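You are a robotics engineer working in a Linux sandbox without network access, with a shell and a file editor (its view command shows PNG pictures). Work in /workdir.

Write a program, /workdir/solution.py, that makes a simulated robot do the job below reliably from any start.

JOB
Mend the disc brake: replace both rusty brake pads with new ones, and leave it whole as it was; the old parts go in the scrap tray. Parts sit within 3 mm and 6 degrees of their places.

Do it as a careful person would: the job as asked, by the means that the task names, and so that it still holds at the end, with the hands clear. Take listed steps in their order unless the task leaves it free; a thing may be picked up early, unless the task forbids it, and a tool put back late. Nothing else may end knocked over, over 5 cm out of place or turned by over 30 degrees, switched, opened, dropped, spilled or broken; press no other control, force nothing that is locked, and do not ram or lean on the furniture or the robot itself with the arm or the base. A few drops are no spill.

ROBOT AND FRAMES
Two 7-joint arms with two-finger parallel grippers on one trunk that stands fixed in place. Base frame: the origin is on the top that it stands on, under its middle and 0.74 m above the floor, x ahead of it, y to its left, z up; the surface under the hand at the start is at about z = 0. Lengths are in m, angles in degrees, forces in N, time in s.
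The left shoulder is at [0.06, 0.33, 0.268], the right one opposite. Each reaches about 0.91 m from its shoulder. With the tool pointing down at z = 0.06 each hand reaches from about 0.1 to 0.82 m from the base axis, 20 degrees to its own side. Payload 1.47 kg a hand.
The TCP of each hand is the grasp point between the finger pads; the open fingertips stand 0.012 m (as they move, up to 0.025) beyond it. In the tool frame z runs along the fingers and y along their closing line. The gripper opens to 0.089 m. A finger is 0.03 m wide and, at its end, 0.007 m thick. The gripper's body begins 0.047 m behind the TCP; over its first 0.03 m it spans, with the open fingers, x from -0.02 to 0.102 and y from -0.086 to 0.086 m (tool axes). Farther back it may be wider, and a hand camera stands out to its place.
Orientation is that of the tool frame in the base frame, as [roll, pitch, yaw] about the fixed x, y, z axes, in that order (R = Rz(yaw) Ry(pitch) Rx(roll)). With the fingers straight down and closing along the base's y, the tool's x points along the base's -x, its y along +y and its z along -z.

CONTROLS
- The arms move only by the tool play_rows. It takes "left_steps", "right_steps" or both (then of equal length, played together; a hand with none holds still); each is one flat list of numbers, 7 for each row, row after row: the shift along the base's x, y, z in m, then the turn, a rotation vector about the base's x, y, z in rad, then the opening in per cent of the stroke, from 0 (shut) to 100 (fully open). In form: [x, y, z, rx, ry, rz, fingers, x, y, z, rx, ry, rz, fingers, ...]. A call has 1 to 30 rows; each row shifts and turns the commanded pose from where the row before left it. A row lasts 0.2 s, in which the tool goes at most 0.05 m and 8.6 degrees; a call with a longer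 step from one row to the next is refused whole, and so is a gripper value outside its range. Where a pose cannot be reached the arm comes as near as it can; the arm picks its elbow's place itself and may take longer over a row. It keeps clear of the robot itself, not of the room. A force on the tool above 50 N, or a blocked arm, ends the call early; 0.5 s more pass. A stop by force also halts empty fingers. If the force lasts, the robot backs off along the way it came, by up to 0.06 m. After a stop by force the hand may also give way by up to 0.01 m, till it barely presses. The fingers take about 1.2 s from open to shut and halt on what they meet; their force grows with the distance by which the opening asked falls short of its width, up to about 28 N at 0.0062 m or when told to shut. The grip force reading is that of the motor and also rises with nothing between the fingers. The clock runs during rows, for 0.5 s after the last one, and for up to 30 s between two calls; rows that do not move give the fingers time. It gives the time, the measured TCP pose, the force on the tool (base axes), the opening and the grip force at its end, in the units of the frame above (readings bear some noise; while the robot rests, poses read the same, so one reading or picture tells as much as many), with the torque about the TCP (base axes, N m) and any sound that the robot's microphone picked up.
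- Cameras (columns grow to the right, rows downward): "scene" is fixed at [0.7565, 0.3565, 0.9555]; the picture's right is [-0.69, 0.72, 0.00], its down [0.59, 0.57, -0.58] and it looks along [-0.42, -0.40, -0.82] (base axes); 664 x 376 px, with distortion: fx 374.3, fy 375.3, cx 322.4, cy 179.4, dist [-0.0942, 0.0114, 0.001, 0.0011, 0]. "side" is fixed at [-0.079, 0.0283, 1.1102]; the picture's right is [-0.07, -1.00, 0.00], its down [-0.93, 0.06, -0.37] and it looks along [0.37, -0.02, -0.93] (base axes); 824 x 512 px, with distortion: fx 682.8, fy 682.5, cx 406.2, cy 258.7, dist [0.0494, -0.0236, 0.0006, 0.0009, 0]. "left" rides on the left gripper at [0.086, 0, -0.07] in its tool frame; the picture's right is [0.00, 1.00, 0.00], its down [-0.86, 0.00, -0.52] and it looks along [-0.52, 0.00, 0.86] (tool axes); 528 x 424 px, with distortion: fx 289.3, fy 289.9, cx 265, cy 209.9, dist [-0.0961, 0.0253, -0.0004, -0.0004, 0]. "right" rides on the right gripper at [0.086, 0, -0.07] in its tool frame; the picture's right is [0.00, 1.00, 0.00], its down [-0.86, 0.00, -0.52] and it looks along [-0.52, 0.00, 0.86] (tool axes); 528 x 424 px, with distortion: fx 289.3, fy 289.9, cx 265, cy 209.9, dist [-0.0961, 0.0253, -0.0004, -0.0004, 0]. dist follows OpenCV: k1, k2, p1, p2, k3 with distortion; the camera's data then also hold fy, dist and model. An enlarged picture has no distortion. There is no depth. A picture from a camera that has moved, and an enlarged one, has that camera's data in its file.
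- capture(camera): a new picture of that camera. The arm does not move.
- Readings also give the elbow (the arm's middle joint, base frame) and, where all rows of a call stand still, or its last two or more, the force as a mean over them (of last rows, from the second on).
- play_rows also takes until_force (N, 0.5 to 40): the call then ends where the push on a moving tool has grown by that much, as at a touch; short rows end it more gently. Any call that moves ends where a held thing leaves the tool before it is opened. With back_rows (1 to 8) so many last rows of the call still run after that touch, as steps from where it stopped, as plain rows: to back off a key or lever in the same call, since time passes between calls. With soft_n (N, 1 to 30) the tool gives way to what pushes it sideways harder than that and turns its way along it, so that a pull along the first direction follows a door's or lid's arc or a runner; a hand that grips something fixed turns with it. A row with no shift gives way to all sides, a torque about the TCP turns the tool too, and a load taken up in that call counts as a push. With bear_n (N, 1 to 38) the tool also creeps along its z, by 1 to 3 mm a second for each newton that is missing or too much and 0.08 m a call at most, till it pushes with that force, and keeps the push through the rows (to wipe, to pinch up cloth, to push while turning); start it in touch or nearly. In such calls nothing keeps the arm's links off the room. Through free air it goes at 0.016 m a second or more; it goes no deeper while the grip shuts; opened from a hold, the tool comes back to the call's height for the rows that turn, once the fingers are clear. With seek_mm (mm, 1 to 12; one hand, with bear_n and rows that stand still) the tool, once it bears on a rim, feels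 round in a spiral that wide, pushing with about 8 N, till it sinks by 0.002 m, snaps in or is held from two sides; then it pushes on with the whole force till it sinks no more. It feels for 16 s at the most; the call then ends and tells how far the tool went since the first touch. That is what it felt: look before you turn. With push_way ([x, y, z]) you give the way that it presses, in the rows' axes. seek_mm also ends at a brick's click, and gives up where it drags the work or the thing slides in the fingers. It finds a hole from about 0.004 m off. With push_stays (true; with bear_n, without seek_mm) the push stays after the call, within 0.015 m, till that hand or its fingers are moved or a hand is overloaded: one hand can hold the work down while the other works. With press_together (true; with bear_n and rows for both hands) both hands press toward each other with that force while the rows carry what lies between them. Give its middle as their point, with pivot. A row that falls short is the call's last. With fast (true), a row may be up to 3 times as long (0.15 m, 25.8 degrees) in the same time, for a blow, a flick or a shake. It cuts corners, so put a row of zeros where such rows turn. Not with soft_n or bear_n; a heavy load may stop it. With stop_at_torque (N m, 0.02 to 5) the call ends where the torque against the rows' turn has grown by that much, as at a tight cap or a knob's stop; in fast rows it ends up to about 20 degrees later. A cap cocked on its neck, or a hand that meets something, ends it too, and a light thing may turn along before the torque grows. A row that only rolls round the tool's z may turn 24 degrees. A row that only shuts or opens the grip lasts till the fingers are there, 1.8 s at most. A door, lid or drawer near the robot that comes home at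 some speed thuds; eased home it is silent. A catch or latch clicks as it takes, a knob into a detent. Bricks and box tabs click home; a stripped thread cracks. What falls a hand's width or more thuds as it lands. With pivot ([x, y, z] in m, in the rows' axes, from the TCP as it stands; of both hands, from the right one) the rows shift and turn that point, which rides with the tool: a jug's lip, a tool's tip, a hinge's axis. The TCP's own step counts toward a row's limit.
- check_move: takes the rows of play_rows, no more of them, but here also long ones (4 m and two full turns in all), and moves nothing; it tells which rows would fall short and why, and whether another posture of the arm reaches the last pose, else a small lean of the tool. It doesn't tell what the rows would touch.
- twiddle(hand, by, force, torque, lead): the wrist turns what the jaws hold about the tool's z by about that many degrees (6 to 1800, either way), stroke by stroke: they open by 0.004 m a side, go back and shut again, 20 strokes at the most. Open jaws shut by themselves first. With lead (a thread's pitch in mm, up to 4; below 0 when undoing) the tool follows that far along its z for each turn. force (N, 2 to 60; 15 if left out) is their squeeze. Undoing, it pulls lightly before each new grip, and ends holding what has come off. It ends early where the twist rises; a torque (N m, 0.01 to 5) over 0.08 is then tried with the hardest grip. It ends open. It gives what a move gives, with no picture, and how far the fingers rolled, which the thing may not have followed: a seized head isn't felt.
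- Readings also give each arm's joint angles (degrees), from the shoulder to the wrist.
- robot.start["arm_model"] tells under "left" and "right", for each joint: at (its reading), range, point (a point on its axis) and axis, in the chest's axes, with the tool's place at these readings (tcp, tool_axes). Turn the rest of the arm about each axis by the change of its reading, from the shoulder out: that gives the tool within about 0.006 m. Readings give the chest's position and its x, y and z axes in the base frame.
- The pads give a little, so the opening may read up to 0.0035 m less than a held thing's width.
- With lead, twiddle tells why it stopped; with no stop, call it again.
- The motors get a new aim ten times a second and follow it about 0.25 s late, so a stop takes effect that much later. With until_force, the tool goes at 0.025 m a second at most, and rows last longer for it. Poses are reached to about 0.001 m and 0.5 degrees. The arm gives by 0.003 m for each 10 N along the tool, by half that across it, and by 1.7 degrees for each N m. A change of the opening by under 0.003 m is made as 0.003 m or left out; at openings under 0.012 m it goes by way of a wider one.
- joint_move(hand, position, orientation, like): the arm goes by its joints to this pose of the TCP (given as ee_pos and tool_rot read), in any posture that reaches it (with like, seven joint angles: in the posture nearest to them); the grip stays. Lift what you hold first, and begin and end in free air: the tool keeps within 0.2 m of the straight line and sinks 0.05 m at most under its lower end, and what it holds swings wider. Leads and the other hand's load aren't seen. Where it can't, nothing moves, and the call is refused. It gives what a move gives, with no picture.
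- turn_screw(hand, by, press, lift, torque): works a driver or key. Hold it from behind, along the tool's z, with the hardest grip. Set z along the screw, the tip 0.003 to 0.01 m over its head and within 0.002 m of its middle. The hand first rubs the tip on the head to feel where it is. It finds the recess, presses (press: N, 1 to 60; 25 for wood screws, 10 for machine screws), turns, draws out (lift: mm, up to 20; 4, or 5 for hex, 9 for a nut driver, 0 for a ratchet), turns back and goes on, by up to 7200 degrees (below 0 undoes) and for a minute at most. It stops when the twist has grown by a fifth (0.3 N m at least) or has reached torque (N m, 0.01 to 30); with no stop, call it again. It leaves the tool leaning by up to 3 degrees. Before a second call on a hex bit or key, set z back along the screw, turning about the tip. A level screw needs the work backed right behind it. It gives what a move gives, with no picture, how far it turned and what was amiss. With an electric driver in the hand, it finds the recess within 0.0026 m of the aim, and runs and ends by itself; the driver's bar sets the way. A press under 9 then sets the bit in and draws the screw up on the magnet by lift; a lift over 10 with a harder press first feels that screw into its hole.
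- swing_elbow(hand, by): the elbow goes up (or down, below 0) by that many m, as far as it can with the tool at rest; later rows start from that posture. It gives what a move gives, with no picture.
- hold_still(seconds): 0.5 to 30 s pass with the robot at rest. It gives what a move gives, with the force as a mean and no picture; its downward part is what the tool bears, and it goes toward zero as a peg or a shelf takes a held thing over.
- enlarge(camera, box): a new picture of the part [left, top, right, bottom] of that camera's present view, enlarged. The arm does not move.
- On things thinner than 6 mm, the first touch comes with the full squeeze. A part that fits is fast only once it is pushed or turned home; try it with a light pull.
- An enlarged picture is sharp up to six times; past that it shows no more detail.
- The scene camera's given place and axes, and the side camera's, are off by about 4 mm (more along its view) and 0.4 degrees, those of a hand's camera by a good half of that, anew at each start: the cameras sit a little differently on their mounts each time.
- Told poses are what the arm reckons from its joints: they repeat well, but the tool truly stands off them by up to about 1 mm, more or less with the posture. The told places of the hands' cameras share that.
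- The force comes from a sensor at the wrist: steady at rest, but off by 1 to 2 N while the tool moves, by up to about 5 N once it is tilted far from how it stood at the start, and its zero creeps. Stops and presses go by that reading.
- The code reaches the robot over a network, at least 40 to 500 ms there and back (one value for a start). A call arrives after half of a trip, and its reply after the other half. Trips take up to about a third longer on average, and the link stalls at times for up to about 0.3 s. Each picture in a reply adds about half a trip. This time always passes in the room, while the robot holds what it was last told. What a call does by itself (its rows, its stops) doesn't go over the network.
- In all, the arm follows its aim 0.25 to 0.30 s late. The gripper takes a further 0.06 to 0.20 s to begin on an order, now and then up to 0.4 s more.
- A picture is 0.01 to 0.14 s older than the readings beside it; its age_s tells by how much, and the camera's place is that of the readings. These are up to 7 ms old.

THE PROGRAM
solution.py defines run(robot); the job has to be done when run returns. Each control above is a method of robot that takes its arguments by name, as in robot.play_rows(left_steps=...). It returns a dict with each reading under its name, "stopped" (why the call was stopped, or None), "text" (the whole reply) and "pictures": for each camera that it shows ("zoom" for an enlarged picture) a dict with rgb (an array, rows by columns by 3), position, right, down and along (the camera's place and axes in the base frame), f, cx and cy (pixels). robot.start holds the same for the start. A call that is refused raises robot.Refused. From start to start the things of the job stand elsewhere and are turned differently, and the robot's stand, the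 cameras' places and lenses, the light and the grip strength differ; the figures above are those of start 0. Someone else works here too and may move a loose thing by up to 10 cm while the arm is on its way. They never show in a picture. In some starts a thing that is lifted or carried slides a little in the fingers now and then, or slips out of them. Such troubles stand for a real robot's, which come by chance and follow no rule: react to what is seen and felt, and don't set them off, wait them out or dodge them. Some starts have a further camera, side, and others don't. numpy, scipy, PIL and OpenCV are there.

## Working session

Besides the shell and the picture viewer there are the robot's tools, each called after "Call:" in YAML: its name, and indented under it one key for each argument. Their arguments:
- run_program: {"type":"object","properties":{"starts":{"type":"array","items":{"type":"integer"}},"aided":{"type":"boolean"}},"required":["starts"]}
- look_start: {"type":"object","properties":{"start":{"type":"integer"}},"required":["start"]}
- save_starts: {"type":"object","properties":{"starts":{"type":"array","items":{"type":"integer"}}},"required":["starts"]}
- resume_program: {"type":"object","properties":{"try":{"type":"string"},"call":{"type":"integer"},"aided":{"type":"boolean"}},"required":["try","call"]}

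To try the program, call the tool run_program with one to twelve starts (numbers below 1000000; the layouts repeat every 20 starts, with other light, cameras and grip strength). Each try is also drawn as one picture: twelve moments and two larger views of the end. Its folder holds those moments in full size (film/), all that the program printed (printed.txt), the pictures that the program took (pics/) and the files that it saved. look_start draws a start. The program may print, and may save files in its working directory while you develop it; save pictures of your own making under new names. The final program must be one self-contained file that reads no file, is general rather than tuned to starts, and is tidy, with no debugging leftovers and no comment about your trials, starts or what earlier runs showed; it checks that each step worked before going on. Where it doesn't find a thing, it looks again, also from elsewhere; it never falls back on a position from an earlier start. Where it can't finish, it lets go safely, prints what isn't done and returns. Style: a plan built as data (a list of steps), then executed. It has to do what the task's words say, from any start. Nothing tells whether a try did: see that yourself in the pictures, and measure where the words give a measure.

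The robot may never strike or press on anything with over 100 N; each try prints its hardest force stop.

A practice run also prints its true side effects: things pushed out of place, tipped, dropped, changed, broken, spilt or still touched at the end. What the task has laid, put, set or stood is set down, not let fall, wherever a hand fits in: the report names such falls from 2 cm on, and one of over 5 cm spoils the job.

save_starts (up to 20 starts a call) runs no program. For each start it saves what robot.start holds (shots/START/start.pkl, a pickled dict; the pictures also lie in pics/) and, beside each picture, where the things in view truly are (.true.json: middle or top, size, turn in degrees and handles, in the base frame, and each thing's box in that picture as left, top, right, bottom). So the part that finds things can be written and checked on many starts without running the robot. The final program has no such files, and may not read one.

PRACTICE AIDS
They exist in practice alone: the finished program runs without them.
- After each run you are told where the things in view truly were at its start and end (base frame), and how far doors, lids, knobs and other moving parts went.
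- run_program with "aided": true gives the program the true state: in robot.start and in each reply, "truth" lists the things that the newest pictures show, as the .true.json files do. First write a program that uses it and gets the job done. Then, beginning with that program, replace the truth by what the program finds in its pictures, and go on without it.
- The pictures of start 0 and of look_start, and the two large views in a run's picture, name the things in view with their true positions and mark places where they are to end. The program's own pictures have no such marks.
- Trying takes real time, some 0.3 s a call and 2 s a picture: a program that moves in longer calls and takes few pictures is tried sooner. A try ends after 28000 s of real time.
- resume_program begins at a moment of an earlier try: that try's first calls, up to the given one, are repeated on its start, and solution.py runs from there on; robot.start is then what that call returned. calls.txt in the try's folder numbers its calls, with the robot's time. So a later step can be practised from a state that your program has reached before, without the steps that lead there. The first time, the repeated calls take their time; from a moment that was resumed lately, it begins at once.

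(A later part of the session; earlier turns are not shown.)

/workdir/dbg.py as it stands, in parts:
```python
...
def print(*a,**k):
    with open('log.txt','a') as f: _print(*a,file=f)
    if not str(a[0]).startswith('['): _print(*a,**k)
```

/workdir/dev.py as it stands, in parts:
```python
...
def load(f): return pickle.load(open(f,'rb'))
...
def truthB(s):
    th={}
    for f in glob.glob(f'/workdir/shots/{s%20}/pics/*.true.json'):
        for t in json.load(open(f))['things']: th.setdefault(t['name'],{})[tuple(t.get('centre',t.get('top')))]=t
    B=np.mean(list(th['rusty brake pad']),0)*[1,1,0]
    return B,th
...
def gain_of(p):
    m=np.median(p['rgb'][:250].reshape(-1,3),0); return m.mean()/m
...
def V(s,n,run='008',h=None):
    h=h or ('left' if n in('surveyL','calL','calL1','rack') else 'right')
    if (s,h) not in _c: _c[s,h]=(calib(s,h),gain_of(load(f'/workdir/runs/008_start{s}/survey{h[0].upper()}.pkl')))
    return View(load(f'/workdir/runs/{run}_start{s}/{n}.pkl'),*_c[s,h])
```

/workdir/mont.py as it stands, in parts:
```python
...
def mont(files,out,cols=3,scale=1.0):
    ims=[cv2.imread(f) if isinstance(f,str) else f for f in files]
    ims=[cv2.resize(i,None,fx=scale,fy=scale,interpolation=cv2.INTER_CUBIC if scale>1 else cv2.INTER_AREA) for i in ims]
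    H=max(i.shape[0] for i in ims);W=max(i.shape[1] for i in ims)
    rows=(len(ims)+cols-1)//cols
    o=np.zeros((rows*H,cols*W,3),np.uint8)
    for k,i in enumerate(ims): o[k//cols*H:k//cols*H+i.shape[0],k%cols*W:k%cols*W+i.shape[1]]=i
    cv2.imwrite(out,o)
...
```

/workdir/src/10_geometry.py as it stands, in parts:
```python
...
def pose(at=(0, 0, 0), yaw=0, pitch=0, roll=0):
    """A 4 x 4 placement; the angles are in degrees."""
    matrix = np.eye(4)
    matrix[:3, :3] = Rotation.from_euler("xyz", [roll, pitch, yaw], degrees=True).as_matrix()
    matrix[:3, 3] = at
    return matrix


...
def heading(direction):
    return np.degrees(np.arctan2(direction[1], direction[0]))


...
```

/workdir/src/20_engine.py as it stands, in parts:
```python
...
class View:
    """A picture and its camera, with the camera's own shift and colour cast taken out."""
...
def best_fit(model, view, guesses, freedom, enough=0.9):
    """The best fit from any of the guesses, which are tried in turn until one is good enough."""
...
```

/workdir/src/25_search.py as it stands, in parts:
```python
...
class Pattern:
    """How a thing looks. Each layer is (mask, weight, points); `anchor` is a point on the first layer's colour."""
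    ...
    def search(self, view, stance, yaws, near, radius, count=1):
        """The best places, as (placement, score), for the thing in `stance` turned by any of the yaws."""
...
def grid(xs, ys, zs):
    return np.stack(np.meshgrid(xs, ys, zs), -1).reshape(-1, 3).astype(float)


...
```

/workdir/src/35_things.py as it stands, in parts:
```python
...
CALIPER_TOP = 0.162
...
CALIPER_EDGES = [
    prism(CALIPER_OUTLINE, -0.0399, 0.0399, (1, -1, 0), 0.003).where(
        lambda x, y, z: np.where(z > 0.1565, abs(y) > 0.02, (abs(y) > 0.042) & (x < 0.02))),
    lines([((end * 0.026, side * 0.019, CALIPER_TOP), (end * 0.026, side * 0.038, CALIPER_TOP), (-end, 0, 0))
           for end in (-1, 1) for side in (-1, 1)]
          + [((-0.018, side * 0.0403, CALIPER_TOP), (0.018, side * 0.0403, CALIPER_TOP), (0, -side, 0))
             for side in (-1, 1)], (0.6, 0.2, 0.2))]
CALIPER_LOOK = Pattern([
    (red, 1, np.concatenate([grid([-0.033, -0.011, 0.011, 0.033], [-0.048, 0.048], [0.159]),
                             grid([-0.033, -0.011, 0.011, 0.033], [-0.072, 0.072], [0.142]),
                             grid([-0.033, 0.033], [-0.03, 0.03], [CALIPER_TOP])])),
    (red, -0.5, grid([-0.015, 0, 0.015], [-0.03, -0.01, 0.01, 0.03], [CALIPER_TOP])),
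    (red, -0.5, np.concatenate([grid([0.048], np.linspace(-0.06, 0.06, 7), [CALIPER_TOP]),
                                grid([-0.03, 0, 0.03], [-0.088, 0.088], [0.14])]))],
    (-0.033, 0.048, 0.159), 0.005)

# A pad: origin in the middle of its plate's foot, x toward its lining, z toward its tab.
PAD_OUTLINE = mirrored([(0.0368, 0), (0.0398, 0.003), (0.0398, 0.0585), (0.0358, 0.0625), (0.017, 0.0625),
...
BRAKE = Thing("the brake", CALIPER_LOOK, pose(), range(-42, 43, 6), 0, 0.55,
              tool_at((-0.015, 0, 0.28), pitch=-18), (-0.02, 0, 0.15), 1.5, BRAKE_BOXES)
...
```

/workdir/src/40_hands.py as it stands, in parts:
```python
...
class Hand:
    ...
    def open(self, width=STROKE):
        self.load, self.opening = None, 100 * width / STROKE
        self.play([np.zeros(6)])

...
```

```bash
cd /workdir && cat src/50_steps.py src/60_plan.py dbg.py build.py dev.py mont.py
```

```text
# ---------------------------------------------------------------- the job

PIN_SEATS = {"right": pose((-0.0645, -0.028, 0.1495)), "left": pose((-0.0645, 0.028, 0.1495))}
PAD_SEATS = {"near": pose((-0.0228, 0, 0.096)), "far": pose((0.0228, 0, 0.096), yaw=180)}
DEEP_PIN_GRIP, LOW_PIN_GRIP = tool_at((0.005, 0, 0.013)), tool_at((0.005, 0, 0.018))
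HEAD_WIDTH, TAB_WIDTH = 0.014, 0.028
GRIP_DEPTH = 0.013
PIN_FORCE, PIN_ROCK, PIN_BINDS = 13, 18, 0.044
GIVE_ALONG, GIVE_ACROSS = 0.0005, 0.00015


def tab_grip(pitch, turned=False):
    """The tool on a pad's tab; its camera faces the pad's back, or the lining if `turned`."""
    return tool_at((0, 0, 0.0935), 180 * turned, pitch) @ pose((0, 0, -GRIP_DEPTH))


def shows_lining(pad, eye):
    return carry(inv(pad), eye)[0] > 0


def stands_out(pin, seat):
    return -(inv(seat) @ pin)[0, 3]


def share(view, colour, points):
    """How much of a colour the view has at the points."""
    return sample(colour(view), view.project(points)).mean()


class Job:
    """The hands, what they have seen, and the steps that they can do."""

    def __init__(self, robot):
        self.seen = {}
        self.left, self.right = Hand(robot, "left", self.seen), Hand(robot, "right", self.seen)
        self.brake_for = {}
        self.laid_pins = []
        self.scrapped = 0

    # -- looking

    def look_round(self, hand):
        hand.calibrate()
        view = hand.look()
        for thing in (BRAKE, DISH, TRAY) if hand is self.right else (RACKED_PAD,):
            found = thing.find(view, (0.36, 0.2 * hand.outward), 0.36, slack=0.18)
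            if found:
                self.seen[thing] = found[0]

    def measure_brake(self, hand):
        """Fits the caliper in this hand's own close view, so that the arm's errors cancel out."""
        rough, view = hand.locate(BRAKE)
        brake, support = best_fit(CALIPER_EDGES, view, [rough @ pose(yaw=yaw) for yaw in (0, 3, -3, 6, -6)],
                                  (0.005, 0.005, 0.003, 0.2, 0.2, 3))
        log("brake", hand.side, par(brake), support)  #DBG
        if support < 0.6:
            raise Trouble("the caliper is not seen clearly")
        self.seen[BRAKE] = self.brake_for[hand] = brake
        return brake, view

    @staticmethod
    def pin_in_hole(view, seat):
        """How far the pin stands out beyond its seat; None if there is no pin."""
        outs = np.arange(-0.002, 0.07, 0.002)
        shares = [share(view, brass, carry(seat, grid(np.linspace(0.002, 0.022, 6) - out, [-0.003, 0.003], [0.002])))
                  for out in outs]
        if max(shares) < 0.6:
            return None
        rough = outs[np.array(shares) > 0.97 * max(shares)].mean()
        pin, support = best_fit(HEAD_EDGES, view, [seat @ pose((-rough + x, 0, 0)) for x in (0, 0.004, -0.004)],
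                                (0.003, 0.0007, 0.0003, 0, 0, 0), 0.7)
        log("pin in hole", rough, par(inv(seat) @ pin), support)  #DBG
        return stands_out(pin, seat)

    @staticmethod
    def measure_pin(hand):
        """Finds where the pin sits in the fingers."""
        view = hand.look(carry(hand.held, (0.04, 0, 0)), 2.2)
        guesses = [hand.held @ pose((x, 0, z), pitch=pitch)
                   for pitch, x, z in product((0, 10, -10), (0, 0.004, -0.004), (0, -0.004, 0.004, -0.008))]
        pin, support = best_fit(GRIPPED_HEAD_EDGES, view, guesses, (0.004, 0.0003, 0.004, 0, 4, 0.3), 0.85)
        log("pin in hand", par(inv(hand.held) @ pin), par(pin), support)  #DBG
        if support > 0.6:
            hand.load.placement = inv(hand.tool) @ pin

    @staticmethod
    def measure_pad(hand, cue):
        """Finds where the pad sits in the fingers; it may have slid along them or swung about the grip."""
        view = hand.look(carry(hand.held, (0, 0, 0.05)), 1.3)
        grip = hand.tool @ pose((0, 0, GRIP_DEPTH))
        guesses = [pose((0, 0, -slide)) @ grip @ pose(pitch=swing) @ inv(grip) @ hand.held
                   for swing, slide in product((0, -7, 7, -15, 15, -25, -35, -45, -55), (0, 0.007, 0.014, -0.007))]
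        model = pad_edges(cue, shows_lining(hand.held, view.origin), held=True)
        pad, support = best_fit(model, view, guesses, (0.005, 0.002, 0.005, 1, 5, 2), 0.8)
        log("pad in hand", par(inv(hand.held) @ pad), par(pad), support)  #DBG
        if support < 0.45:
            raise Trouble("the pad in the fingers is not seen clearly")
        hand.load.placement = inv(hand.tool) @ pad

    # -- pins

    @staticmethod
    def work_pin(hand, seat, goal):
        """Slides the held pin along its hole till it stands out by `goal` or stalls.

        The pin can bind harder than the fingers hold it, so it is rocked under a bounded force,
        while the hand gives way to what pushes it sideways.
        """
        way = np.sign(stands_out(hand.held, seat) - goal) * seat[:3, 0]
        goal_point, roll, progress = carry(seat, (-goal, 0, 0)), 0, [0.0]

        def stroke(advance, new_roll):
            across = hand.force - (hand.force @ way) * way
            axis = pose(hand.held[:3, 3], heading(seat[:3, 0]))
            rocked = axis @ pose(roll=new_roll - roll) @ inv(axis) @ hand.tool
            hand.play(hand.rows_to(shifted(rocked, *(advance * way + GIVE_ACROSS * across)), 0.003))

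        for _ in range(80):
            before = hand.held[:3, 3]
            remaining = (goal_point - before) @ way
            if remaining < 0.0003 or len(progress) > 5 and sum(progress[-3:]) < 0.0005:
                break
            new_roll = -PIN_ROCK if roll > 0 else PIN_ROCK
            stroke(min(min(progress[-1], remaining) + 0.7 * GIVE_ALONG * (PIN_FORCE + hand.force @ way), 0.006), new_roll)
            roll = new_roll
            progress.append((hand.held[:3, 3] - before) @ way)
        log("worked", len(progress), "out", round(stands_out(hand.held, seat), 4), "mm/stroke", (np.array(progress) * 1e3).round(1)[2::3], hand.force)  #DBG
        stroke(0.7 * GIVE_ALONG * hand.force @ way, 0)

    def pull_pin(self, hand, side):
        brake, view = self.measure_brake(hand)
        seat = brake @ PIN_SEATS[side]
        out = self.pin_in_hole(view, seat)
        if out is None:
            return self.fetch_pin(hand, side)
        pin = seat @ pose((-out, 0, 0))
        hand.move(shifted(pin @ DEEP_PIN_GRIP, z=0.09))
        hand.pick("a pin", PIN_POINTS, pin, DEEP_PIN_GRIP, HEAD_WIDTH)
        if out < PIN_BINDS:
            self.work_pin(hand, seat, PIN_BINDS)
        if stands_out(hand.held, seat) < PIN_BINDS - 0.005:
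            hand.open(HEAD_WIDTH + 0.012)
            raise Trouble("the pin does not come out")
        hand.move(shifted(hand.tool, *seat[:3, 0] * (stands_out(hand.held, seat) - 0.125)), 0.01)
        self.measure_pin(hand)

    def lay_pin(self, hand, side):
        dish, _ = hand.locate(DISH)
        lanes = [dish @ pose((-0.047, y, 0)) @ LOOSE_PIN.stance for y in (-0.0175, 0.0175)]
        lane = max(lanes, key=lambda lane: min((gap_between(lane, pin) for pin in self.laid_pins), default=0))
        hand.move(hand.holding_at(shifted(lane, z=0.04)))
        self.measure_pin(hand)
        hand.settle(hand.holding_at(shifted(lane, z=0.02)))
        hand.feel(hand.holding_at(shifted(lane, z=-0.004)), 3, 0.003)
        log("laid at", par(inv(lane) @ hand.held))  #DBG
        hand.open(HEAD_WIDTH + 0.008)
        hand.move(shifted(hand.tool, z=0.03), 0.01)
        self.seen[LOOSE_PIN] = lane
        pin, _ = hand.locate(LOOSE_PIN, lambda pin: -gap_between(pin, lane))
        self.laid_pins.append(pin)

    def fetch_pin(self, hand, side):
        if self.laid_pins:
            self.seen[LOOSE_PIN] = self.laid_pins.pop()
        last = self.seen.get(LOOSE_PIN, pose())
        rough, view = hand.locate(LOOSE_PIN, lambda pin: -gap_between(pin, last))
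        pin, support = fit(HEAD_EDGES, [view], rough, (0.003, 0.003, 0.0003, 0, 0, 1), (0.003, 0.002, 0.001))
        log("loose pin", par(pin), support)  #DBG
        hand.move(shifted(pin @ LOW_PIN_GRIP, z=0.06))
        hand.pick("a pin", PIN_POINTS, pin, LOW_PIN_GRIP, HEAD_WIDTH, play=0.009)
        hand.move(shifted(hand.tool, z=0.04), 0.01)

    def push_pin(self, hand, side):
        seat = self.brake_for[hand] @ PIN_SEATS[side]

        def standing_out(distance, y=0.0, z=0.0):
            return hand.holding_at(seat @ pose((-distance, y, z)))

        at_face = PIN_LENGTH - HEAD_LENGTH
        hand.travel(standing_out(at_face + 0.045))
        for y, z in ((0, 0), (0, 0.002), (0, -0.002), (0.002, 0), (-0.002, 0), (0, 0.004), (0, -0.004)):
            hand.move(standing_out(at_face + 0.03))
            self.measure_pin(hand)
            hand.settle(standing_out(at_face + 0.006, y, z))
            hand.feel(standing_out(at_face - 0.009, y, z), 4, 0.003)
            log("entered", y, z, stands_out(hand.held, seat), hand.force)  #DBG
            if stands_out(hand.held, seat) < at_face - 0.005:
                break
        else:
            raise Trouble("the pin does not find its hole")
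        hand.feel(standing_out(PIN_BINDS), 8)
        self.work_pin(hand, seat, -0.003)
        hand.open(HEAD_WIDTH + 0.012)
        hand.move(shifted(hand.tool, z=0.04), 0.02)
        brake, view = self.measure_brake(hand)
        left_out = self.pin_in_hole(view, brake @ PIN_SEATS[side])
        if left_out is None or left_out > 0.002:
            raise Trouble("the pin is not home")

    # -- pads

    def pull_pad(self, hand, place):
        brake, view = self.measure_brake(hand)
        pad = brake @ PAD_SEATS[place]
        grip = tab_grip(-35, shows_lining(pad, view.origin))
        hand.move(shifted(pad @ grip, z=0.09))
        hand.pick("a rusty pad", PAD_POINTS, pad, grip, TAB_WIDTH, play=0.016)
        hand.move(shifted(pad @ grip, z=0.04), 0.006)
        hand.move(shifted(pad @ grip, z=0.09), 0.012)

    def lay_pad(self, hand, place):
        tray, _ = hand.locate(TRAY)
        self.measure_pad(hand, RUST_ON_YELLOW)
        yaw = heading(tray[:3, 0])
        foot = pose(tray[:3, 3], yaw + np.clip(-90 - yaw, -10, 10)) @ pose((-0.06, 0, FLOOR + 0.008 + 0.015 * self.scrapped))
        reach = carry(pose(pitch=25) @ TOOL_DOWN, (0, 0, GRIP_DEPTH) - hand.load.placement[:3, 3])
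        first_tilt, radius = np.degrees(np.arctan2(reach[0], reach[2])), np.linalg.norm(reach)

        def leaning(tilt):
            grip = carry(pose(pitch=tilt), (0, 0, radius))
            return foot @ tool_at(grip, pitch=25) @ pose((0, 0, -GRIP_DEPTH))

        hand.move(shifted(leaning(first_tilt), z=0.05))
        for tilt in np.linspace(first_tilt, 83, 2 + int(abs(83 - first_tilt) / 15)):
            if not hand.feel(leaning(tilt), 14):
                break
        log("laid", first_tilt, radius, par(hand.tool), hand.force)  #DBG
        hand.open(TAB_WIDTH + 0.012)
        self.scrapped += 1
        hand.move(shifted(hand.tool, z=0.05), 0.02)
        hand.locate(TRAY)

    def fetch_pad(self, hand, place):
        self.measure_brake(hand)
        rough, view = hand.locate(RACKED_PAD, lambda pad: pad[0, 3])
        lining = share(view, green, carry(rough, PAD_BACK)) < 0.5
        pad, support = fit(pad_edges(GREEN, lowest=0.045), [view], rough, (0.003, 0.003, 0.002, 0.5, 1, 2),
                           (0.004, 0.002, 0.001))
        log("racked pad", lining, par(pad), support)  #DBG
        pad = pad @ pose(yaw=180 * lining)
        hand.pick("a new pad", PAD_POINTS, pad, tab_grip(-20, lining), TAB_WIDTH, play=0.016)
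        hand.move(shifted(hand.tool, z=0.04), 0.006)

    def seat_pad(self, hand, place):
        seat = self.brake_for[hand] @ PAD_SEATS[place]
        top = CALIPER_TOP - seat[2, 3]

        def raised(height, inward=0.0):
            return hand.holding_at(seat @ pose((inward, 0, height)))

        hand.travel(raised(top + 0.03))
        for inward in (0, -0.001, 0.001):
            self.measure_pad(hand, GREEN)
            hand.settle(raised(top + 0.005, 0.002))
            if hand.feel(raised(top - 0.01, 0.002), 6):
                hand.settle(raised(top - 0.01, inward))
                hand.feel(raised(-0.004, inward), 8)
            log("pad down", par(inv(seat) @ hand.held), hand.force)  #DBG
            if (inv(seat) @ hand.held)[2, 3] < 0.003:
                break
            hand.move(raised(top + 0.03), 0.01)
        else:
            raise Trouble("the pad does not go down into its slot")
        hand.open(TAB_WIDTH + 0.016)
        hand.move(shifted(hand.tool, z=0.05), 0.02)
        brake, view = self.measure_brake(hand)
        pad, support = fit(pad_edges(GREEN, lowest=0.07), [view], brake @ PAD_SEATS[place], (0.002, 0.001, 0.005, 1, 1, 1))
        log("pad seated", par(inv(brake @ PAD_SEATS[place]) @ pad), support)  #DBG

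    def stand_back(self, hand):
        hand.travel(hand.rest)


# ---------------------------------------------------------------- the plan

@dataclass
class Step:
    """One item of the plan. A step that moves a part has `take`, which is skipped while the hand holds it."""
    what: str
    hand: str
    do: Callable
    take: Callable = None
    places: tuple = ()


PLAN = [
    Step("look round on the left", "left", Job.look_round),
    Step("clear the left hand", "left", Job.stand_back),
    Step("look round on the right", "right", Job.look_round),
    Step("put the right pin in the dish", "right", Job.lay_pin, Job.pull_pin, ("right",)),
    Step("put the left pin in the dish", "right", Job.lay_pin, Job.pull_pin, ("left",)),
    Step("scrap the near rusty pad", "right", Job.lay_pad, Job.pull_pad, ("near",)),
    Step("scrap the far rusty pad", "right", Job.lay_pad, Job.pull_pad, ("far",)),
    Step("clear the right hand", "right", Job.stand_back),
    Step("fit the near new pad", "left", Job.seat_pad, Job.fetch_pad, ("near",)),
    Step("fit the far new pad", "left", Job.seat_pad, Job.fetch_pad, ("far",)),
    Step("clear the left hand", "left", Job.stand_back),
    Step("put the left pin back", "right", Job.push_pin, Job.fetch_pin, ("left",)),
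    Step("put the right pin back", "right", Job.push_pin, Job.fetch_pin, ("right",)),
    Step("clear the right hand", "right", Job.stand_back),
]
ATTEMPTS = 3


def carry_out(job, step):
    hand = getattr(job, step.hand)
    for _ in range(ATTEMPTS):
        try:
            mark(job, step)  #DBG
            if step.take and not hand.load:
                step.take(job, hand, *step.places)
            step.do(job, hand, *step.places)
            return True
        except (Trouble, job.left.robot.Refused) as trouble:
            print(f"{step.what}: {trouble}")
    return False


def run(robot):
    robot = Spy(robot)  #DBG
    job = Job(robot)
    first = restore(job)  #DBG
    for index, step in enumerate(PLAN):
        if index < first: continue  #DBG
        if not carry_out(job, step):
            print("Not done:", "; ".join(later.what for later in PLAN[index:]))
            return
    print("Done.")


import pickle as _pickle
np.set_printoptions(precision=4, suppress=True, linewidth=200)
def par(P):
    return np.r_[P[:3,3]*1000,Rotation.from_matrix(P[:3,:3]).as_euler('xyz',degrees=True)].round(1)
_state={'n':0,'t':0}
def log(*a): print(f"[{_state['n']} {_state['t']:.0f}s]",*a,flush=True)
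class Spy:
    def __init__(s,r): s._r=r; s.start=r.start; s.Refused=r.Refused; s.last=r.start
    def __getattr__(s,name):
        f=getattr(s._r,name)
        def g(**kw):
            r=f(**kw); _state['n']+=1
            if 'clock' in r: s.last=r; _state['t']=r['clock']
            if r.get('stopped'): log('   STOP',r['stopped'][:110],[(r[h+'_ee_pos'],r[h+'_force'],r[h+'_gripper_width']) for h in('left','right') if h+'_steps' in kw])
            if name in('capture','enlarge'):
                p=dict(list(r['pictures'].values())[0]); p['truth']=r.get('truth'); p['cam']=kw['camera']
                p['state']={k:v for k,v in s.last.items() if k not in('pictures','truth','text')}
                _pickle.dump(p,open('p%03d.pkl'%_state['n'],'wb'))
            return r
        return g
import base64 as _b64, io as _io
RESUME=None
def _things(): return {k:v for k,v in globals().items() if isinstance(v,Thing)}
def _dump(job):
    names={id(v):k for k,v in _things().items()}
    class P(_pickle.Pickler):
        def persistent_id(s,o):
            if id(o) in names and isinstance(o,Thing): return names[id(o)]
            if o is job.left: return 'left'
            if o is job.right: return 'right'
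            if o is job.seen: return 'seen'
            if isinstance(o,(Load,View)): return (type(o).__name__,{k:v for k,v in vars(o).items() if k!='rgb'})
    f=_io.BytesIO()
    P(f).dump(dict(seen=dict(job.seen),job=vars(job),hands=[{k:v for k,v in vars(h).items() if k not in('robot','readings')} for h in(job.left,job.right)]))
    return f.getvalue()
def mark(job,step):
    log('==',step.what)
    _pickle.dump((_state['n'],[i for i,s in enumerate(PLAN) if s is step][0],_dump(job)),open('state%03d.pkl'%_state['n'],'wb'))
def restore(job):
    if RESUME is None: return 0
    n,index,blob=_pickle.loads(_b64.b64decode(RESUME)); _state['n']=n
    class U(_pickle.Unpickler):
        def persistent_load(s,p):
            if isinstance(p,tuple):
                o=object.__new__(globals()[p[0]]); vars(o).update(p[1]); return o
            return getattr(job,p) if p in('left','right','seen') else globals()[p]
    d=U(_io.BytesIO(blob)).load()
    job.seen.update(d['seen']); vars(job).update(d['job'])
    for h,v in zip((job.left,job.right),d['hands']): vars(h).update(v); h.readings=h.robot.hold_still(seconds=0.5)
    return index
_print=print
def print(*a,**k):
    with open('log.txt','a') as f: _print(*a,file=f)
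    if not str(a[0]).startswith('['): _print(*a,**k)
import glob,sys,re,base64
s=''.join(open(f).read() for f in sorted(glob.glob('/workdir/src/*.py')))
if 'final' in sys.argv:
    s=''.join(l for l in s.splitlines(True) if '#DBG' not in l)
else:
    s+=open('/workdir/dbg.py').read()
    for a in sys.argv[1:]:
        s+='\n'+(open(a).read() if a.endswith('.py') else 'RESUME=%r\n'%base64.b64encode(open(a,'rb').read()))
open('/workdir/solution.py','w').write(s)
compile(s,'solution.py','exec'); print(len(s.splitlines()),'lines')
import glob,pickle,json,sys
for f in sorted(glob.glob('/workdir/src/*.py')): exec(compile(open(f).read(),f,'exec'))
np.set_printoptions(precision=4,suppress=True,linewidth=170)
from mont import mont
def log(*a):
    if VERB: print(*a)
VERB=False
def load(f): return pickle.load(open(f,'rb'))
def draw(view,model,P,scale=2,reach=None,im=None,col=(0,255,255)):
    if im is None:
        im=cv2.resize(np.clip(view.rgb[:,:,::-1]*255,0,255).astype(np.uint8),None,fx=scale,fy=scale,interpolation=cv2.INTER_CUBIC)
    for e in model:
        w=e.placed(P); px=view.project(w.at[w.seen_from(view.origin)])
        for u in px: cv2.circle(im,tuple(int(round(x)) for x in (u+0.5)*scale-0.5),1,col,-1)
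    return im
def par(P):
    return np.r_[P[:3,3]*1000,Rotation.from_matrix(P[:3,:3]).as_euler('xyz',degrees=True)].round(2)
def adjust(make,p0,data,iters=3,reach=0.001,reg=1e-3):
    """refine model parameters; data = list of (view, placement)"""
    p=np.array(p0,float)
    for it in range(iters):
        J=[];r=[]
        m0=make(p); ms=[make(p+1e-6*e) for e in np.eye(len(p))]
        for view,P in data:
            for k,e in enumerate(m0):
                at,n,px,_=find_edges(view,e,P,reach)
                if not len(at): continue
                idx=[np.argmin(np.abs(e.at-a).sum(1)) for a in at]
                f=lambda m:np.sum((view.project(carry(P,m[k].at[idx]))-px)*n,1)
                r0=f(m0); r.append(r0); J.append(np.stack([(f(m)-r0)/1e-6 if len(m[k].at)==len(e.at) else 0*r0 for m in ms],1))
        J=np.vstack(J);r=np.concatenate(r); w=1/(1+r**2/1.0)**2
        p-=np.linalg.solve(J.T@(J*w[:,None])+np.eye(len(p))*reg*1e9,J.T@(w*r))
    return p,np.median(np.abs(r))
def truthB(s):
    th={}
    for f in glob.glob(f'/workdir/shots/{s%20}/pics/*.true.json'):
        for t in json.load(open(f))['things']: th.setdefault(t['name'],{})[tuple(t.get('centre',t.get('top')))]=t
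    B=np.mean(list(th['rusty brake pad']),0)*[1,1,0]
    return B,th
def calib(s,h):
    names={'left':['surveyL','calL1'],'right':['surveyR','calR1','dish','tray']}[h]
    return camera_shift([load(f'/workdir/runs/008_start{s}/{n}.pkl') for n in names])[0]
def ortho(view,P,yr,zr,res=0.0002,x=0):
    ys=np.arange(yr[0],yr[1],res); zs=np.arange(zr[1],zr[0],-res)
    Y,Z=np.meshgrid(ys,zs); pts=carry(P,np.stack([0*Y+x,Y,Z],-1)); px=view.project(pts).astype(np.float32)
    im=cv2.remap(np.clip(view.rgb[:,:,::-1]**0.7*255,0,255).astype(np.uint8),px[...,0],px[...,1],cv2.INTER_CUBIC)
    for y in np.arange(-0.2,0.2,0.01):
        u=int(round((y-yr[0])/res)); cv2.line(im,(u,0),(u,8),(255,0,0)); cv2.putText(im,'%d'%round(y*1000),(u-8,20),0,0.35,(255,0,0))
        w=int(round((zr[1]-y)/res)); cv2.line(im,(0,w),(8,w),(255,0,0)); cv2.putText(im,'%d'%round(y*1000),(10,w+3),0,0.35,(255,0,0))
    return im
def gain_of(p):
    m=np.median(p['rgb'][:250].reshape(-1,3),0); return m.mean()/m
_c={}
def V(s,n,run='008',h=None):
    h=h or ('left' if n in('surveyL','calL','calL1','rack') else 'right')
    if (s,h) not in _c: _c[s,h]=(calib(s,h),gain_of(load(f'/workdir/runs/008_start{s}/survey{h[0].upper()}.pkl')))
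    return View(load(f'/workdir/runs/{run}_start{s}/{n}.pkl'),*_c[s,h])
import sys,cv2,numpy as np
def mont(files,out,cols=3,scale=1.0):
    ims=[cv2.imread(f) if isinstance(f,str) else f for f in files]
    ims=[cv2.resize(i,None,fx=scale,fy=scale,interpolation=cv2.INTER_CUBIC if scale>1 else cv2.INTER_AREA) for i in ims]
    H=max(i.shape[0] for i in ims);W=max(i.shape[1] for i in ims)
    rows=(len(ims)+cols-1)//cols
    o=np.zeros((rows*H,cols*W,3),np.uint8)
    for k,i in enumerate(ims): o[k//cols*H:k//cols*H+i.shape[0],k%cols*W:k%cols*W+i.shape[1]]=i
    cv2.imwrite(out,o)
if __name__=='__main__':
    mont(sys.argv[3:],'v/a.png',int(sys.argv[1]),float(sys.argv[2]))
```

```bash
cd /workdir && head -70 runs/014_start1/log.txt; ls runs/014_start1 | head -30; ls runs
```

```text
[0 0s] == look round on the left
[3 2s] calibration left [-0.9172  0.4351  2.3775] 0.9135802469135802
[4 2s]    find a new pad [ 188.5  215.    10.     0.     0.  -144.2] 0.78
[4 2s]    find a new pad [ 182.   228.    10.     0.     0.  -173.9] 0.63
[4 2s] == clear the left hand
[5 5s] == look round on the right
[8 9s] calibration right [ 1.8279 -1.3049 -2.3148] 0.9814814814814815
[9 9s]    find the brake [389.9  67.4   0.    0.    0.    0.8] 0.67
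[9 9s]    find the brake [404.   63.8   0.    0.    0.  -30. ] 0.47
[9 9s]    find the pin dish [ 269.5 -193.     0.     0.     0.   -91.1] 0.69
[9 9s]    find the pin dish [392.  -35.5   0.    0.    0.  180. ] 0.52
[9 9s]    find the pin dish [432. 186.   0.   0.   0. -90.] 0.48
[9 9s]    find the scrap tray [ 497.  -248.     0.     0.     0.  -107.2] 0.74
[9 9s]    find the scrap tray [ 601.    52.     0.     0.     0.  -160.5] 0.46
[9 9s]    find the scrap tray [ 665.  -544.     0.     0.     0.   -39.4] 0.45
[9 9s] == put the right pin in the dish
[11 17s]    find the brake [387.4  71.2   0.    0.    0.   -4.9] 0.77
[11 17s] brake right [390.   73.   -0.8  -0.2   0.1  -0.2] 0.9851485148514851
[11 17s] pin in hole 0.0 [ 0.9  0.1 -0.1  0.   0.   0. ] 0.84375
[41 71s] worked 21 out 0.0455 mm/stroke [1.4 2.3 2.4 2.9 2.7 2.6 2.4] [ 8.8 -0.2  0.9]
[44 75s] pin in hand [13.2  0.1 -0.6  0.  -0.1 -0.5] [211.4  48.9 148.   -0.4  -0.2  -1.2] 1.0
[48 81s]    find the pin dish [ 269. -189.    0.    0.    0.  -90.] 0.59
[50 84s] pin in hand [ 0.2  0.1 -1.1 -0.   0.3 -0.1] [ 251.4 -142.    49.9    0.     3.6  -90.3] 1.0
[54 90s]    STOP stopped in row 6 (right hand): the force on the tool changed by as much as was asked; the commanded pose now l [([0.2518, -0.1336, 0.0362], [-0.5, 0.2, 0.7], 0.0132)]
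[55 91s] laid at [-1.1  0.3 10.   0.  -0.1  0.2]
[61 98s]    find a pin [ 251.6 -142.8   11.2    0.     3.   -89.6] 0.88
[61 98s] == put the left pin in the dish
[64 104s]    find the brake [387.   73.2   0.    0.    0.   -3.4] 0.77
[64 104s] brake right [390.   73.9  -1.   -0.    0.1  -0.1] 0.9851485148514851
[64 104s] pin in hole 0.0 [ 0.8  0.  -0.1  0.   0.  -0. ] 0.96875
[83 137s] worked 10 out 0.0454 mm/stroke [2.8 6.5 5.3] [3.  1.3 0. ]
[86 141s] pin in hand [ 3.7 -0.  -0.2  0.  -0.4 -0.4] [205.  105.1 147.9  -0.   -0.3  -0.7] 1.0
[90 148s]    find the pin dish [ 269.  -188.5    0.     0.     0.   -90. ] 0.59
[92 151s] pin in hand [-0.   0.3 -0.2 -0.   0.1 -0. ] [ 286.6 -141.4   50.6    0.     3.1  -90. ] 1.0
[95 156s]    STOP stopped in row 8 (right hand): the force on the tool changed by as much as was asked; the commanded pose now l [([0.2871, -0.1436, 0.0298], [0.3, 0.5, -0.3], 0.0132)]
[96 158s] laid at [-0.1  0.   5.1  0.   0.1  0. ]
[102 166s]    find a pin [ 251.  -139.5   11.2    0.     3.   -89.3] 0.88
[102 166s]    find a pin [ 287.6 -142.8   11.2   -0.     3.   -88.5] 0.86
[102 166s] == scrap the near rusty pad
[105 172s]    find the brake [387.5  71.    0.    0.    0.   -5.6] 0.75
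[105 172s] brake right [390.1  73.8  -1.1  -0.    0.1  -0.2] 0.9900990099009901
[121 199s]    find the scrap tray [ 495.  -242.     0.     0.     0.  -107.2] 0.74
[122 199s] pad in hand [ 3.2 -0.5  0.5  0.2 -2.2 -0. ] [ 511.1 -200.2   89.3    0.2   57.8 -107.2] 0.9870967741935484
[126 209s] laid 57.869660942411166 0.09341911796290782 [ 490.2 -278.9   35.9 -179.8  -24.8   82.7] [-0.9 -0.8  2. ]
[132 216s]    find the scrap tray [ 495.  -245.     0.     0.     0.  -106.5] 0.82
[132 216s] == scrap the far rusty pad
[135 223s]    find the brake [388.   72.5   0.    0.    0.   -3.8] 0.77
[135 223s] brake right [390.1  73.9  -1.1  -0.    0.2  -0.2] 0.9900990099009901
[151 250s]    find the scrap tray [ 495.  -243.     0.     0.     0.  -107.2] 0.74
[152 250s] pad in hand [-2.2  0.1  0.6 -0.   1.3 -0.3] [ 509.2 -197.3   90.9   -0.1  -58.9   73.1] 0.9857142857142858
[156 260s] laid 59.36371847714848 0.09250021900400188 [ 490.2 -279.7   50.4  179.9  -24.9   83. ] [0.4 1.  0.6]
[162 267s]    find the scrap tray [ 496.  -244.     0.     0.     0.  -106.5] 0.81
[162 267s] == clear the right hand
[164 273s] == fit the near new pad
[166 276s]    find the brake [388.3  73.    0.    0.    0.   -4.1] 0.46
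[168 278s]    find the brake [391.3  81.1   0.    0.    0.    5.6] 0.68
[168 278s]    find the brake [377.5  82.3   0.    0.    0.    5.6] 0.48
[170 281s]    find the brake [387.9  72.5   0.    0.    0.   -4.5] 0.46
[170 281s]    find the brake [387.9  72.5   0.    0.    0.   -4.5] 0.46
[172 284s]    find the brake [386.7  72.9   0.    0.    0.   -3.8] 0.45
[174 287s]    find the brake [392.1 109.2   0.    0.    0.    7.5] 0.35
[174 287s]    find the brake [561.6 429.3   0.    0.    0.  -19.9] 0.33
[174 287s]    find the brake [392.8 118.8   0.    0.    0.   -6. ] 0.29
[174 287s]    find the brake [464.3  66.8   0.    0.    0.   36. ] 0.29
[176 290s]    find the brake [390.1  73.5   0.    0.    0.   -4.1] 0.55
[178 293s]    find the brake [388.   73.4   0.    0.    0.   -3.8] 0.46
[180 298s]    find the brake [394.5  80.9   0.    0.    0.    3.4] 0.36
[180 298s]    find the brake [392.9  79.8   0.    0.    0.   -9.4] 0.32
[180 298s]    find the brake [451.5  90.8   0.    0.    0.   16.5] 0.27
[180 298s]    find the brake [457.6  88.7   0.    0.    0.    4.9] 0.27
calls.txt
film
film.png
log.txt
p003.pkl
p004.pkl
p008.pkl
p009.pkl
p011.pkl
p044.pkl
p048.pkl
p050.pkl
p061.pkl
p064.pkl
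p086.pkl
p090.pkl
p092.pkl
p102.pkl
p105.pkl
p121.pkl
p122.pkl
p132.pkl
p135.pkl
p151.pkl
p152.pkl
p162.pkl
p166.pkl
p168.pkl
p170.pkl
p172.pkl
002_start0
003_start0
004_start0
005_start0
006_start0
007_start0
008_start0
008_start1
008_start2
008_start3
008_start4
008_start5
008_start6
008_start7
008_start8
008_start9
009_start0
010_start1
011_start1
012_start1
013_start1
014_start1
```

```bash
cd /workdir && cat > t_a.py <<'EOF'
from dev import *
import dev
ims=[]
for n in (3,4,135,166,168,162):
    p=load(f'runs/014_start1/p{n:03d}.pkl'); im=p['rgb'][:,:,::-1].copy(); print(n,im.shape,gain_of(p))
    ims.append(im)
mont(ims,'v/a.png',3,1.0)
EOF
python3 t_a.py
```

```text
3 (424, 528, 3) [0.986  1.     1.0144]
4 (424, 528, 3) [0.9812 1.0024 1.017 ]
135 (425, 528, 3) [0.6467 1.2436 1.5397]
166 (425, 528, 3) [0.6279 1.2706 1.6119]
168 (424, 528, 3) [0.9873 1.     1.0131]
162 (424, 528, 3) [0.9101 1.0058 1.1026]
```

View /workdir/v/a.png

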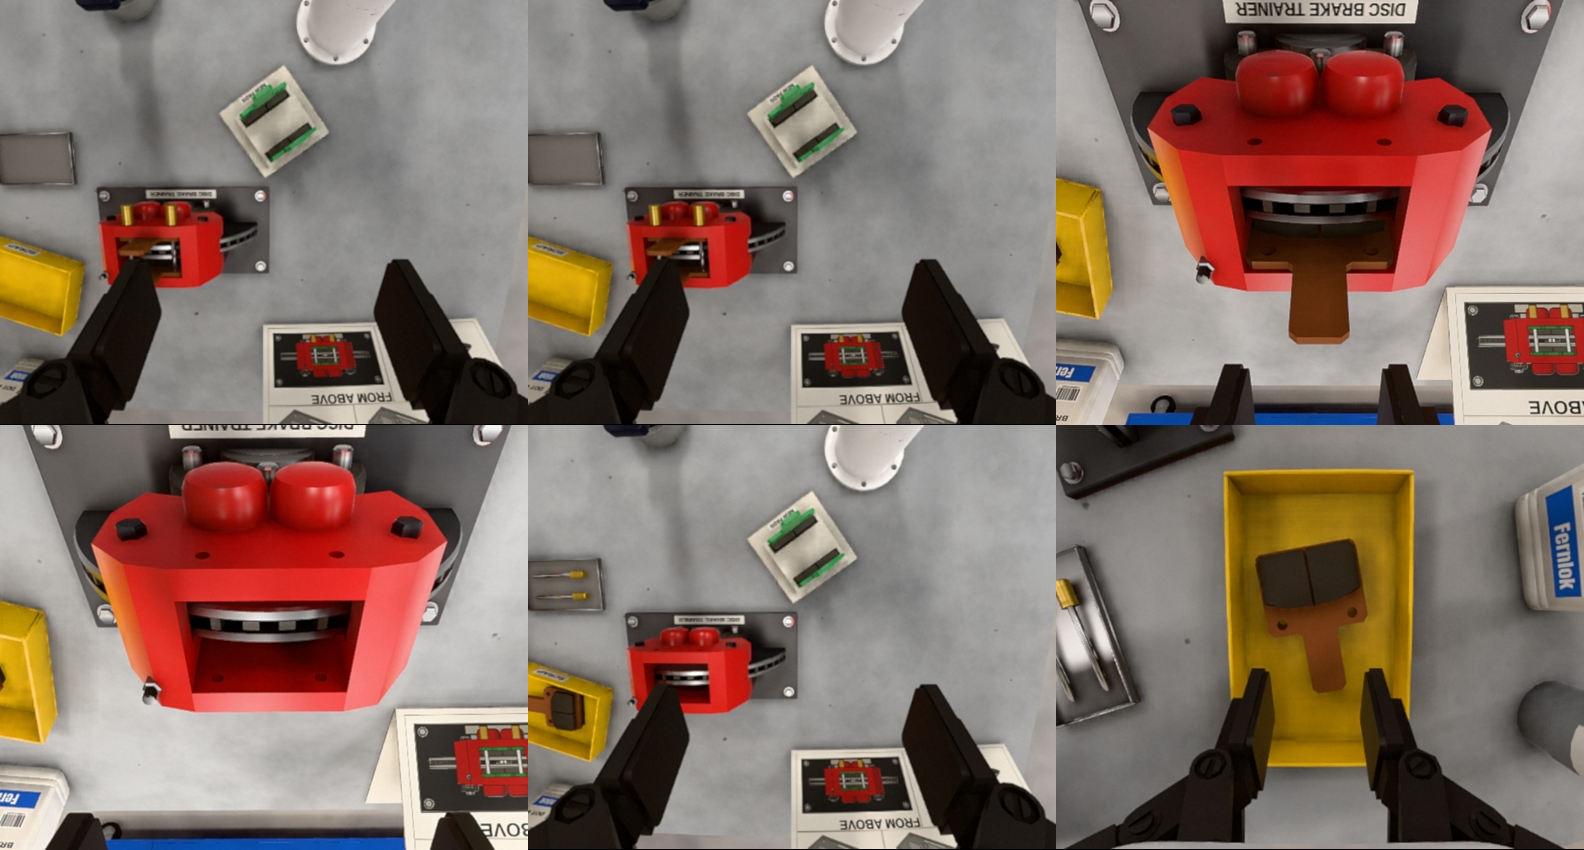

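```bash
cd /workdir && python3 - <<'EOF'
import re
s=open('src/35_things.py').read()
old=s[s.index('CALIPER_LOOK = '):s.index('# A pad: origin')]
new='''CALIPER_LOOK = Pattern([
    (red, 1, np.concatenate([grid([-0.036, -0.012, 0.012, 0.036], [-0.048, 0.048], [0.159]),
                             grid([-0.036, -0.012, 0.012, 0.036], [-0.073, 0.073], [0.141]),
                             grid([-0.033, 0.033], [-0.03, 0.03], [CALIPER_TOP])])),
    (red, -1, np.concatenate([grid([0.047], np.linspace(-0.06, 0.06, 7), [CALIPER_TOP]),
                              grid([-0.03, -0.01, 0.01, 0.03], [-0.085, 0.085], [0.14])]))],
    (-0.036, 0.048, 0.159), 0.005)

'''
open('src/35_things.py','w').write(s.replace(old,new))
EOF
cat > t_a.py <<'EOF'
from dev import *
import glob,time
print(sorted(glob.glob('runs/008_start0/*.pkl')))
def test(v,near,rad,B):
    t=time.time()
    r=CALIPER_LOOK.search(v,BRAKE.stance,BRAKE.yaws,near,rad,3)
    return [(tuple(((p[:2,3]-B[:2])*1000).round().tolist()),round(heading(p[:3,0])),round(s,2)) for p,s in r],round(time.time()-t,2)
B,_=truthB(1)
for n in (3,9,11,135,166,168,170,172,174,176,178,180,182):
    p=load(f'runs/014_start1/p{n:03d}.pkl')
    print(n,test(View(p),(0.36,0.0),0.36,B))
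for s in range(10):
    B,_=truthB(s)
    print(s,test(V(s,'surveyR'),(0.36,-0.2),0.36,B))
EOF
python3 t_a.py
```

```text
['runs/008_start0/calL.pkl', 'runs/008_start0/calL1.pkl', 'runs/008_start0/calR.pkl', 'runs/008_start0/calR1.pkl', 'runs/008_start0/dish.pkl', 'runs/008_start0/rack.pkl', 'runs/008_start0/surveyL.pkl', 'runs/008_start0/surveyR.pkl', 'runs/008_start0/tray.pkl']
3 ([((-3.0, 9.0), 2, np.float32(0.76)), ((-8.0, 10.0), -36, np.float32(0.63)), ((6.0, 4.0), -12, np.float32(0.63))], 0.09)
9 ([((-2.0, -13.0), 5, np.float32(0.57)), ((-3.0, -44.0), -12, np.float32(0.55)), ((-5.0, -55.0), -13, np.float32(0.54))], 0.08)
11 ([((1.0, -6.0), -5, np.float32(0.81)), ((0.0, 7.0), -2, np.float32(0.73)), ((2.0, -3.0), 10, np.float32(0.69))], 0.09)
135 ([((1.0, -6.0), -4, np.float32(0.81)), ((-0.0, 6.0), 0, np.float32(0.75)), ((2.0, -2.0), 9, np.float32(0.72))], 0.08)
166 ([((-1.0, -1.0), -4, np.float32(0.81)), ((-2.0, 0.0), -2, np.float32(0.81)), ((-1.0, 11.0), 0, np.float32(0.76))], 0.09)
168 ([((-1.0, 8.0), 3, np.float32(0.77)), ((-8.0, 10.0), -36, np.float32(0.68)), ((-6.0, 10.0), -14, np.float32(0.67))], 0.09)
170 ([((-3.0, -1.0), -3, np.float32(0.81)), ((-2.0, -2.0), -5, np.float32(0.81)), ((-2.0, 11.0), 0, np.float32(0.75))], 0.09)
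172 ([((-2.0, -1.0), -5, np.float32(0.81)), ((-2.0, -1.0), -2, np.float32(0.79)), ((-2.0, 10.0), -1, np.float32(0.75))], 0.1)
174 ([((-3.0, 36.0), 5, np.float32(0.72)), ((-3.0, 37.0), 0, np.float32(0.67)), ((4.0, 43.0), -6, np.float32(0.66))], 0.09)
176 ([((-0.0, 0.0), -2, np.float32(0.85)), ((-0.0, -0.0), -2, np.float32(0.84)), ((-2.0, 1.0), 1, np.float32(0.84))], 0.08)
178 ([((-1.0, -1.0), -5, np.float32(0.81)), ((-2.0, 3.0), -1, np.float32(0.8)), ((-1.0, 6.0), 7, np.float32(0.77))], 0.08)
180 ([((2.0, 39.0), -1, np.float32(0.57)), ((6.0, 10.0), 6, np.float32(0.56)), ((1.0, 30.0), 6, np.float32(0.51))], 0.08)
182 ([((1.0, 15.0), 7, np.float32(0.47)), ((-12.0, 8.0), -46, np.float32(0.45)), ((-5.0, 48.0), 12, np.float32(0.38))], 0.07)
0 ([((-0.0, -5.0), -2, np.float32(0.77)), ((1.0, -5.0), -4, np.float32(0.77)), ((-4.0, -5.0), 6, np.float32(0.68))], 0.08)
1 ([((-2.0, -9.0), 4, np.float32(0.57)), ((-3.0, -40.0), -11, np.float32(0.55)), ((-6.0, -51.0), -14, np.float32(0.52))], 0.07)
2 ([((-2.0, -4.0), 1, np.float32(0.59)), ((5.0, -4.0), -12, np.float32(0.46)), ((-9.0, -37.0), -19, np.float32(0.46))], 0.07)
3 ([((-0.0, -6.0), 1, np.float32(0.63)), ((-0.0, -5.0), 16, np.float32(0.56)), ((-6.0, -45.0), -8, np.float32(0.52))], 0.08)
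4 ([((-4.0, -7.0), 3, np.float32(0.58)), ((-4.0, -42.0), -12, np.float32(0.55)), ((7.0, -12.0), 10, np.float32(0.53))], 0.09)
5 ([((-2.0, -9.0), 0, np.float32(0.67)), ((-1.0, -9.0), 7, np.float32(0.64)), ((2.0, -8.0), -4, np.float32(0.57))], 0.08)
6 ([((-0.0, -13.0), -2, np.float32(0.7)), ((-4.0, -13.0), 5, np.float32(0.65)), ((3.0, -12.0), -6, np.float32(0.6))], 0.08)
7 ([((2.0, -5.0), -3, np.float32(0.79)), ((-1.0, -4.0), 0, np.float32(0.79)), ((-1.0, -5.0), 4, np.float32(0.75))], 0.1)
8 ([((-4.0, -6.0), 1, np.float32(0.66)), ((-1.0, -7.0), 9, np.float32(0.6)), ((1.0, -4.0), -4, np.float32(0.56))], 0.08)
9 ([((-0.0, -9.0), -3, np.float32(0.72)), ((-2.0, -8.0), 10, np.float32(0.65)), ((14.0, -9.0), 2, np.float32(0.54))], 0.08)
```

```bash
cd /workdir && python3 - <<'EOF'
s=open('src/50_steps.py').read()
old='''        brake, support = best_fit(CALIPER_EDGES, view, [rough @ pose(yaw=yaw) for yaw in (0, 3, -3, 6, -6)],
                                  (0.005, 0.005, 0.003, 0.2, 0.2, 3))
'''
new='''        guesses = [rough @ pose((0, y, 0), yaw) for y, yaw in product((0, 0.007, -0.007), (0, 4, -4, 8, -8))]
        brake, support = best_fit(CALIPER_EDGES, view, guesses, (0.005, 0.005, 0.003, 0.2, 0.2, 3))
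'''
assert old in s
open('src/50_steps.py','w').write(s.replace(old,new))
EOF
ls runs/014_start1/state*; python3 build.py runs/014_start1/state164.pkl; grep -n "^ *16[2-6]" runs/014_start1/calls.txt | cut -c1-150
```

```text
runs/014_start1/state000.pkl
runs/014_start1/state004.pkl
runs/014_start1/state005.pkl
runs/014_start1/state009.pkl
runs/014_start1/state061.pkl
runs/014_start1/state102.pkl
runs/014_start1/state132.pkl
runs/014_start1/state162.pkl
runs/014_start1/state164.pkl
runs/014_start1/state188.pkl
runs/014_start1/state214.pkl
1113 lines
162:162 267.1 s capture
163:163 268.7 s play_rows
164:164 272.6 s play_rows
165:165 275.7 s play_rows
166:166 276.1 s enlarge
```

Call:
resume_program:
  try: "014_start1"
  call: 164
  aided: true

```text
start 1: the program ran to its end; ended at 312 s after 21 calls; force stops 0; side effects: bp pad0 is still touched; picture: runs/015_start1/film.png
truly, at the start (base frame, m): new brake pad middle [0.194, 0.218, 0.067], turned -54.0 degrees; new brake pad middle [0.248, 0.256, 0.067], turned 126.0 degrees; retaining pin middle [0.378, 0.103, 0.15], turned -90.0 degrees; retaining pin middle [0.378, 0.047, 0.15], turned -90.0 degrees; rusty brake pad middle [0.372, 0.075, 0.153], turned -90.0 degrees; rusty brake pad middle [0.408, 0.075, 0.153], turned 90.0 degrees; scrap tray inside top [0.496, -0.245, 0.004], turned -107.0 degrees; pad holder middle [0.215, 0.233, 0.014], turned -54.0 degrees; leaflet middle [0.677, 0.425, 0.133], turned -89.0 degrees; pin dish middle [0.27, -0.19, 0.006], turned -90.0 degrees
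truly, at the end (base frame, m): new brake pad middle [0.275, 0.151, 0.297], turned 97.0 degrees; new brake pad middle [0.248, 0.256, 0.067], turned 126.0 degrees; retaining pin middle [0.29, -0.193, 0.009], turned -178.0 degrees; retaining pin middle [0.253, -0.192, 0.01], turned 180.0 degrees; rusty brake pad middle [0.495, -0.239, 0.011], turned 173.0 degrees; rusty brake pad middle [0.495, -0.243, 0.026], turned -7.0 degrees; scrap tray inside top [0.496, -0.245, 0.004], turned -107.0 degrees; pad holder middle [0.215, 0.233, 0.014], turned -54.0 degrees; pin dish middle [0.27, -0.19, 0.006], turned -90.0 degrees; scrap tray middle [0.496, -0.245, 0.023], turned -107.0 degrees
fit the near new pad: the left arm fell short of its aim
fit the near new pad: the left arm fell short of its aim
fit the near new pad: the left arm fell short of its aim
Not done: fit the near new pad; fit the far new pad; clear the left hand; put the left pin back; put the right pin back; clear the right hand
```

```bash
cd /workdir && cat runs/015_start1/log.txt; tail -22 runs/015_start1/calls.txt | cut -c1-200
```

```text
[166 275s] == fit the near new pad
[168 278s]    find the brake [389.6  72.2   0.    0.    0.   -5.2] 0.81
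[168 278s]    find the brake [389.8  85.4   0.    0.    0.   -0.8] 0.76
[168 278s] brake left [389.8  75.5   0.3   0.    0.    0. ] 0.9900990099009901
[170 285s]    find a new pad [ 190.5  214.    10.     0.     0.  -144.6] 0.99
[170 285s] racked pad True [ 190.6  213.9    9.9    0.     0.2 -144.6] 0.9545454545454546
fit the near new pad: the left arm fell short of its aim
[183 309s] == fit the near new pad
fit the near new pad: the left arm fell short of its aim
[184 310s] == fit the near new pad
fit the near new pad: the left arm fell short of its aim
Not done: fit the near new pad; fit the far new pad; clear the left hand; put the left pin back; put the right pin back; clear the right hand
164 272.6 s play_rows
165 274.0 s hold_still
166 275.3 s hold_still
167 277.7 s play_rows
168 278.1 s enlarge
169 285.0 s play_rows
170 285.4 s enlarge
171 287.6 s play_rows
172 289.0 s play_rows
173 290.1 s play_rows
174 291.2 s play_rows
175 293.5 s play_rows
176 294.6 s play_rows
177 295.7 s play_rows
178 296.8 s play_rows
179 298.3 s play_rows
180 300.6 s play_rows
181 302.8 s play_rows
182 307.7 s play_rows
183 308.8 s play_rows
184 310.2 s play_rows
185 311.5 s play_rows
```

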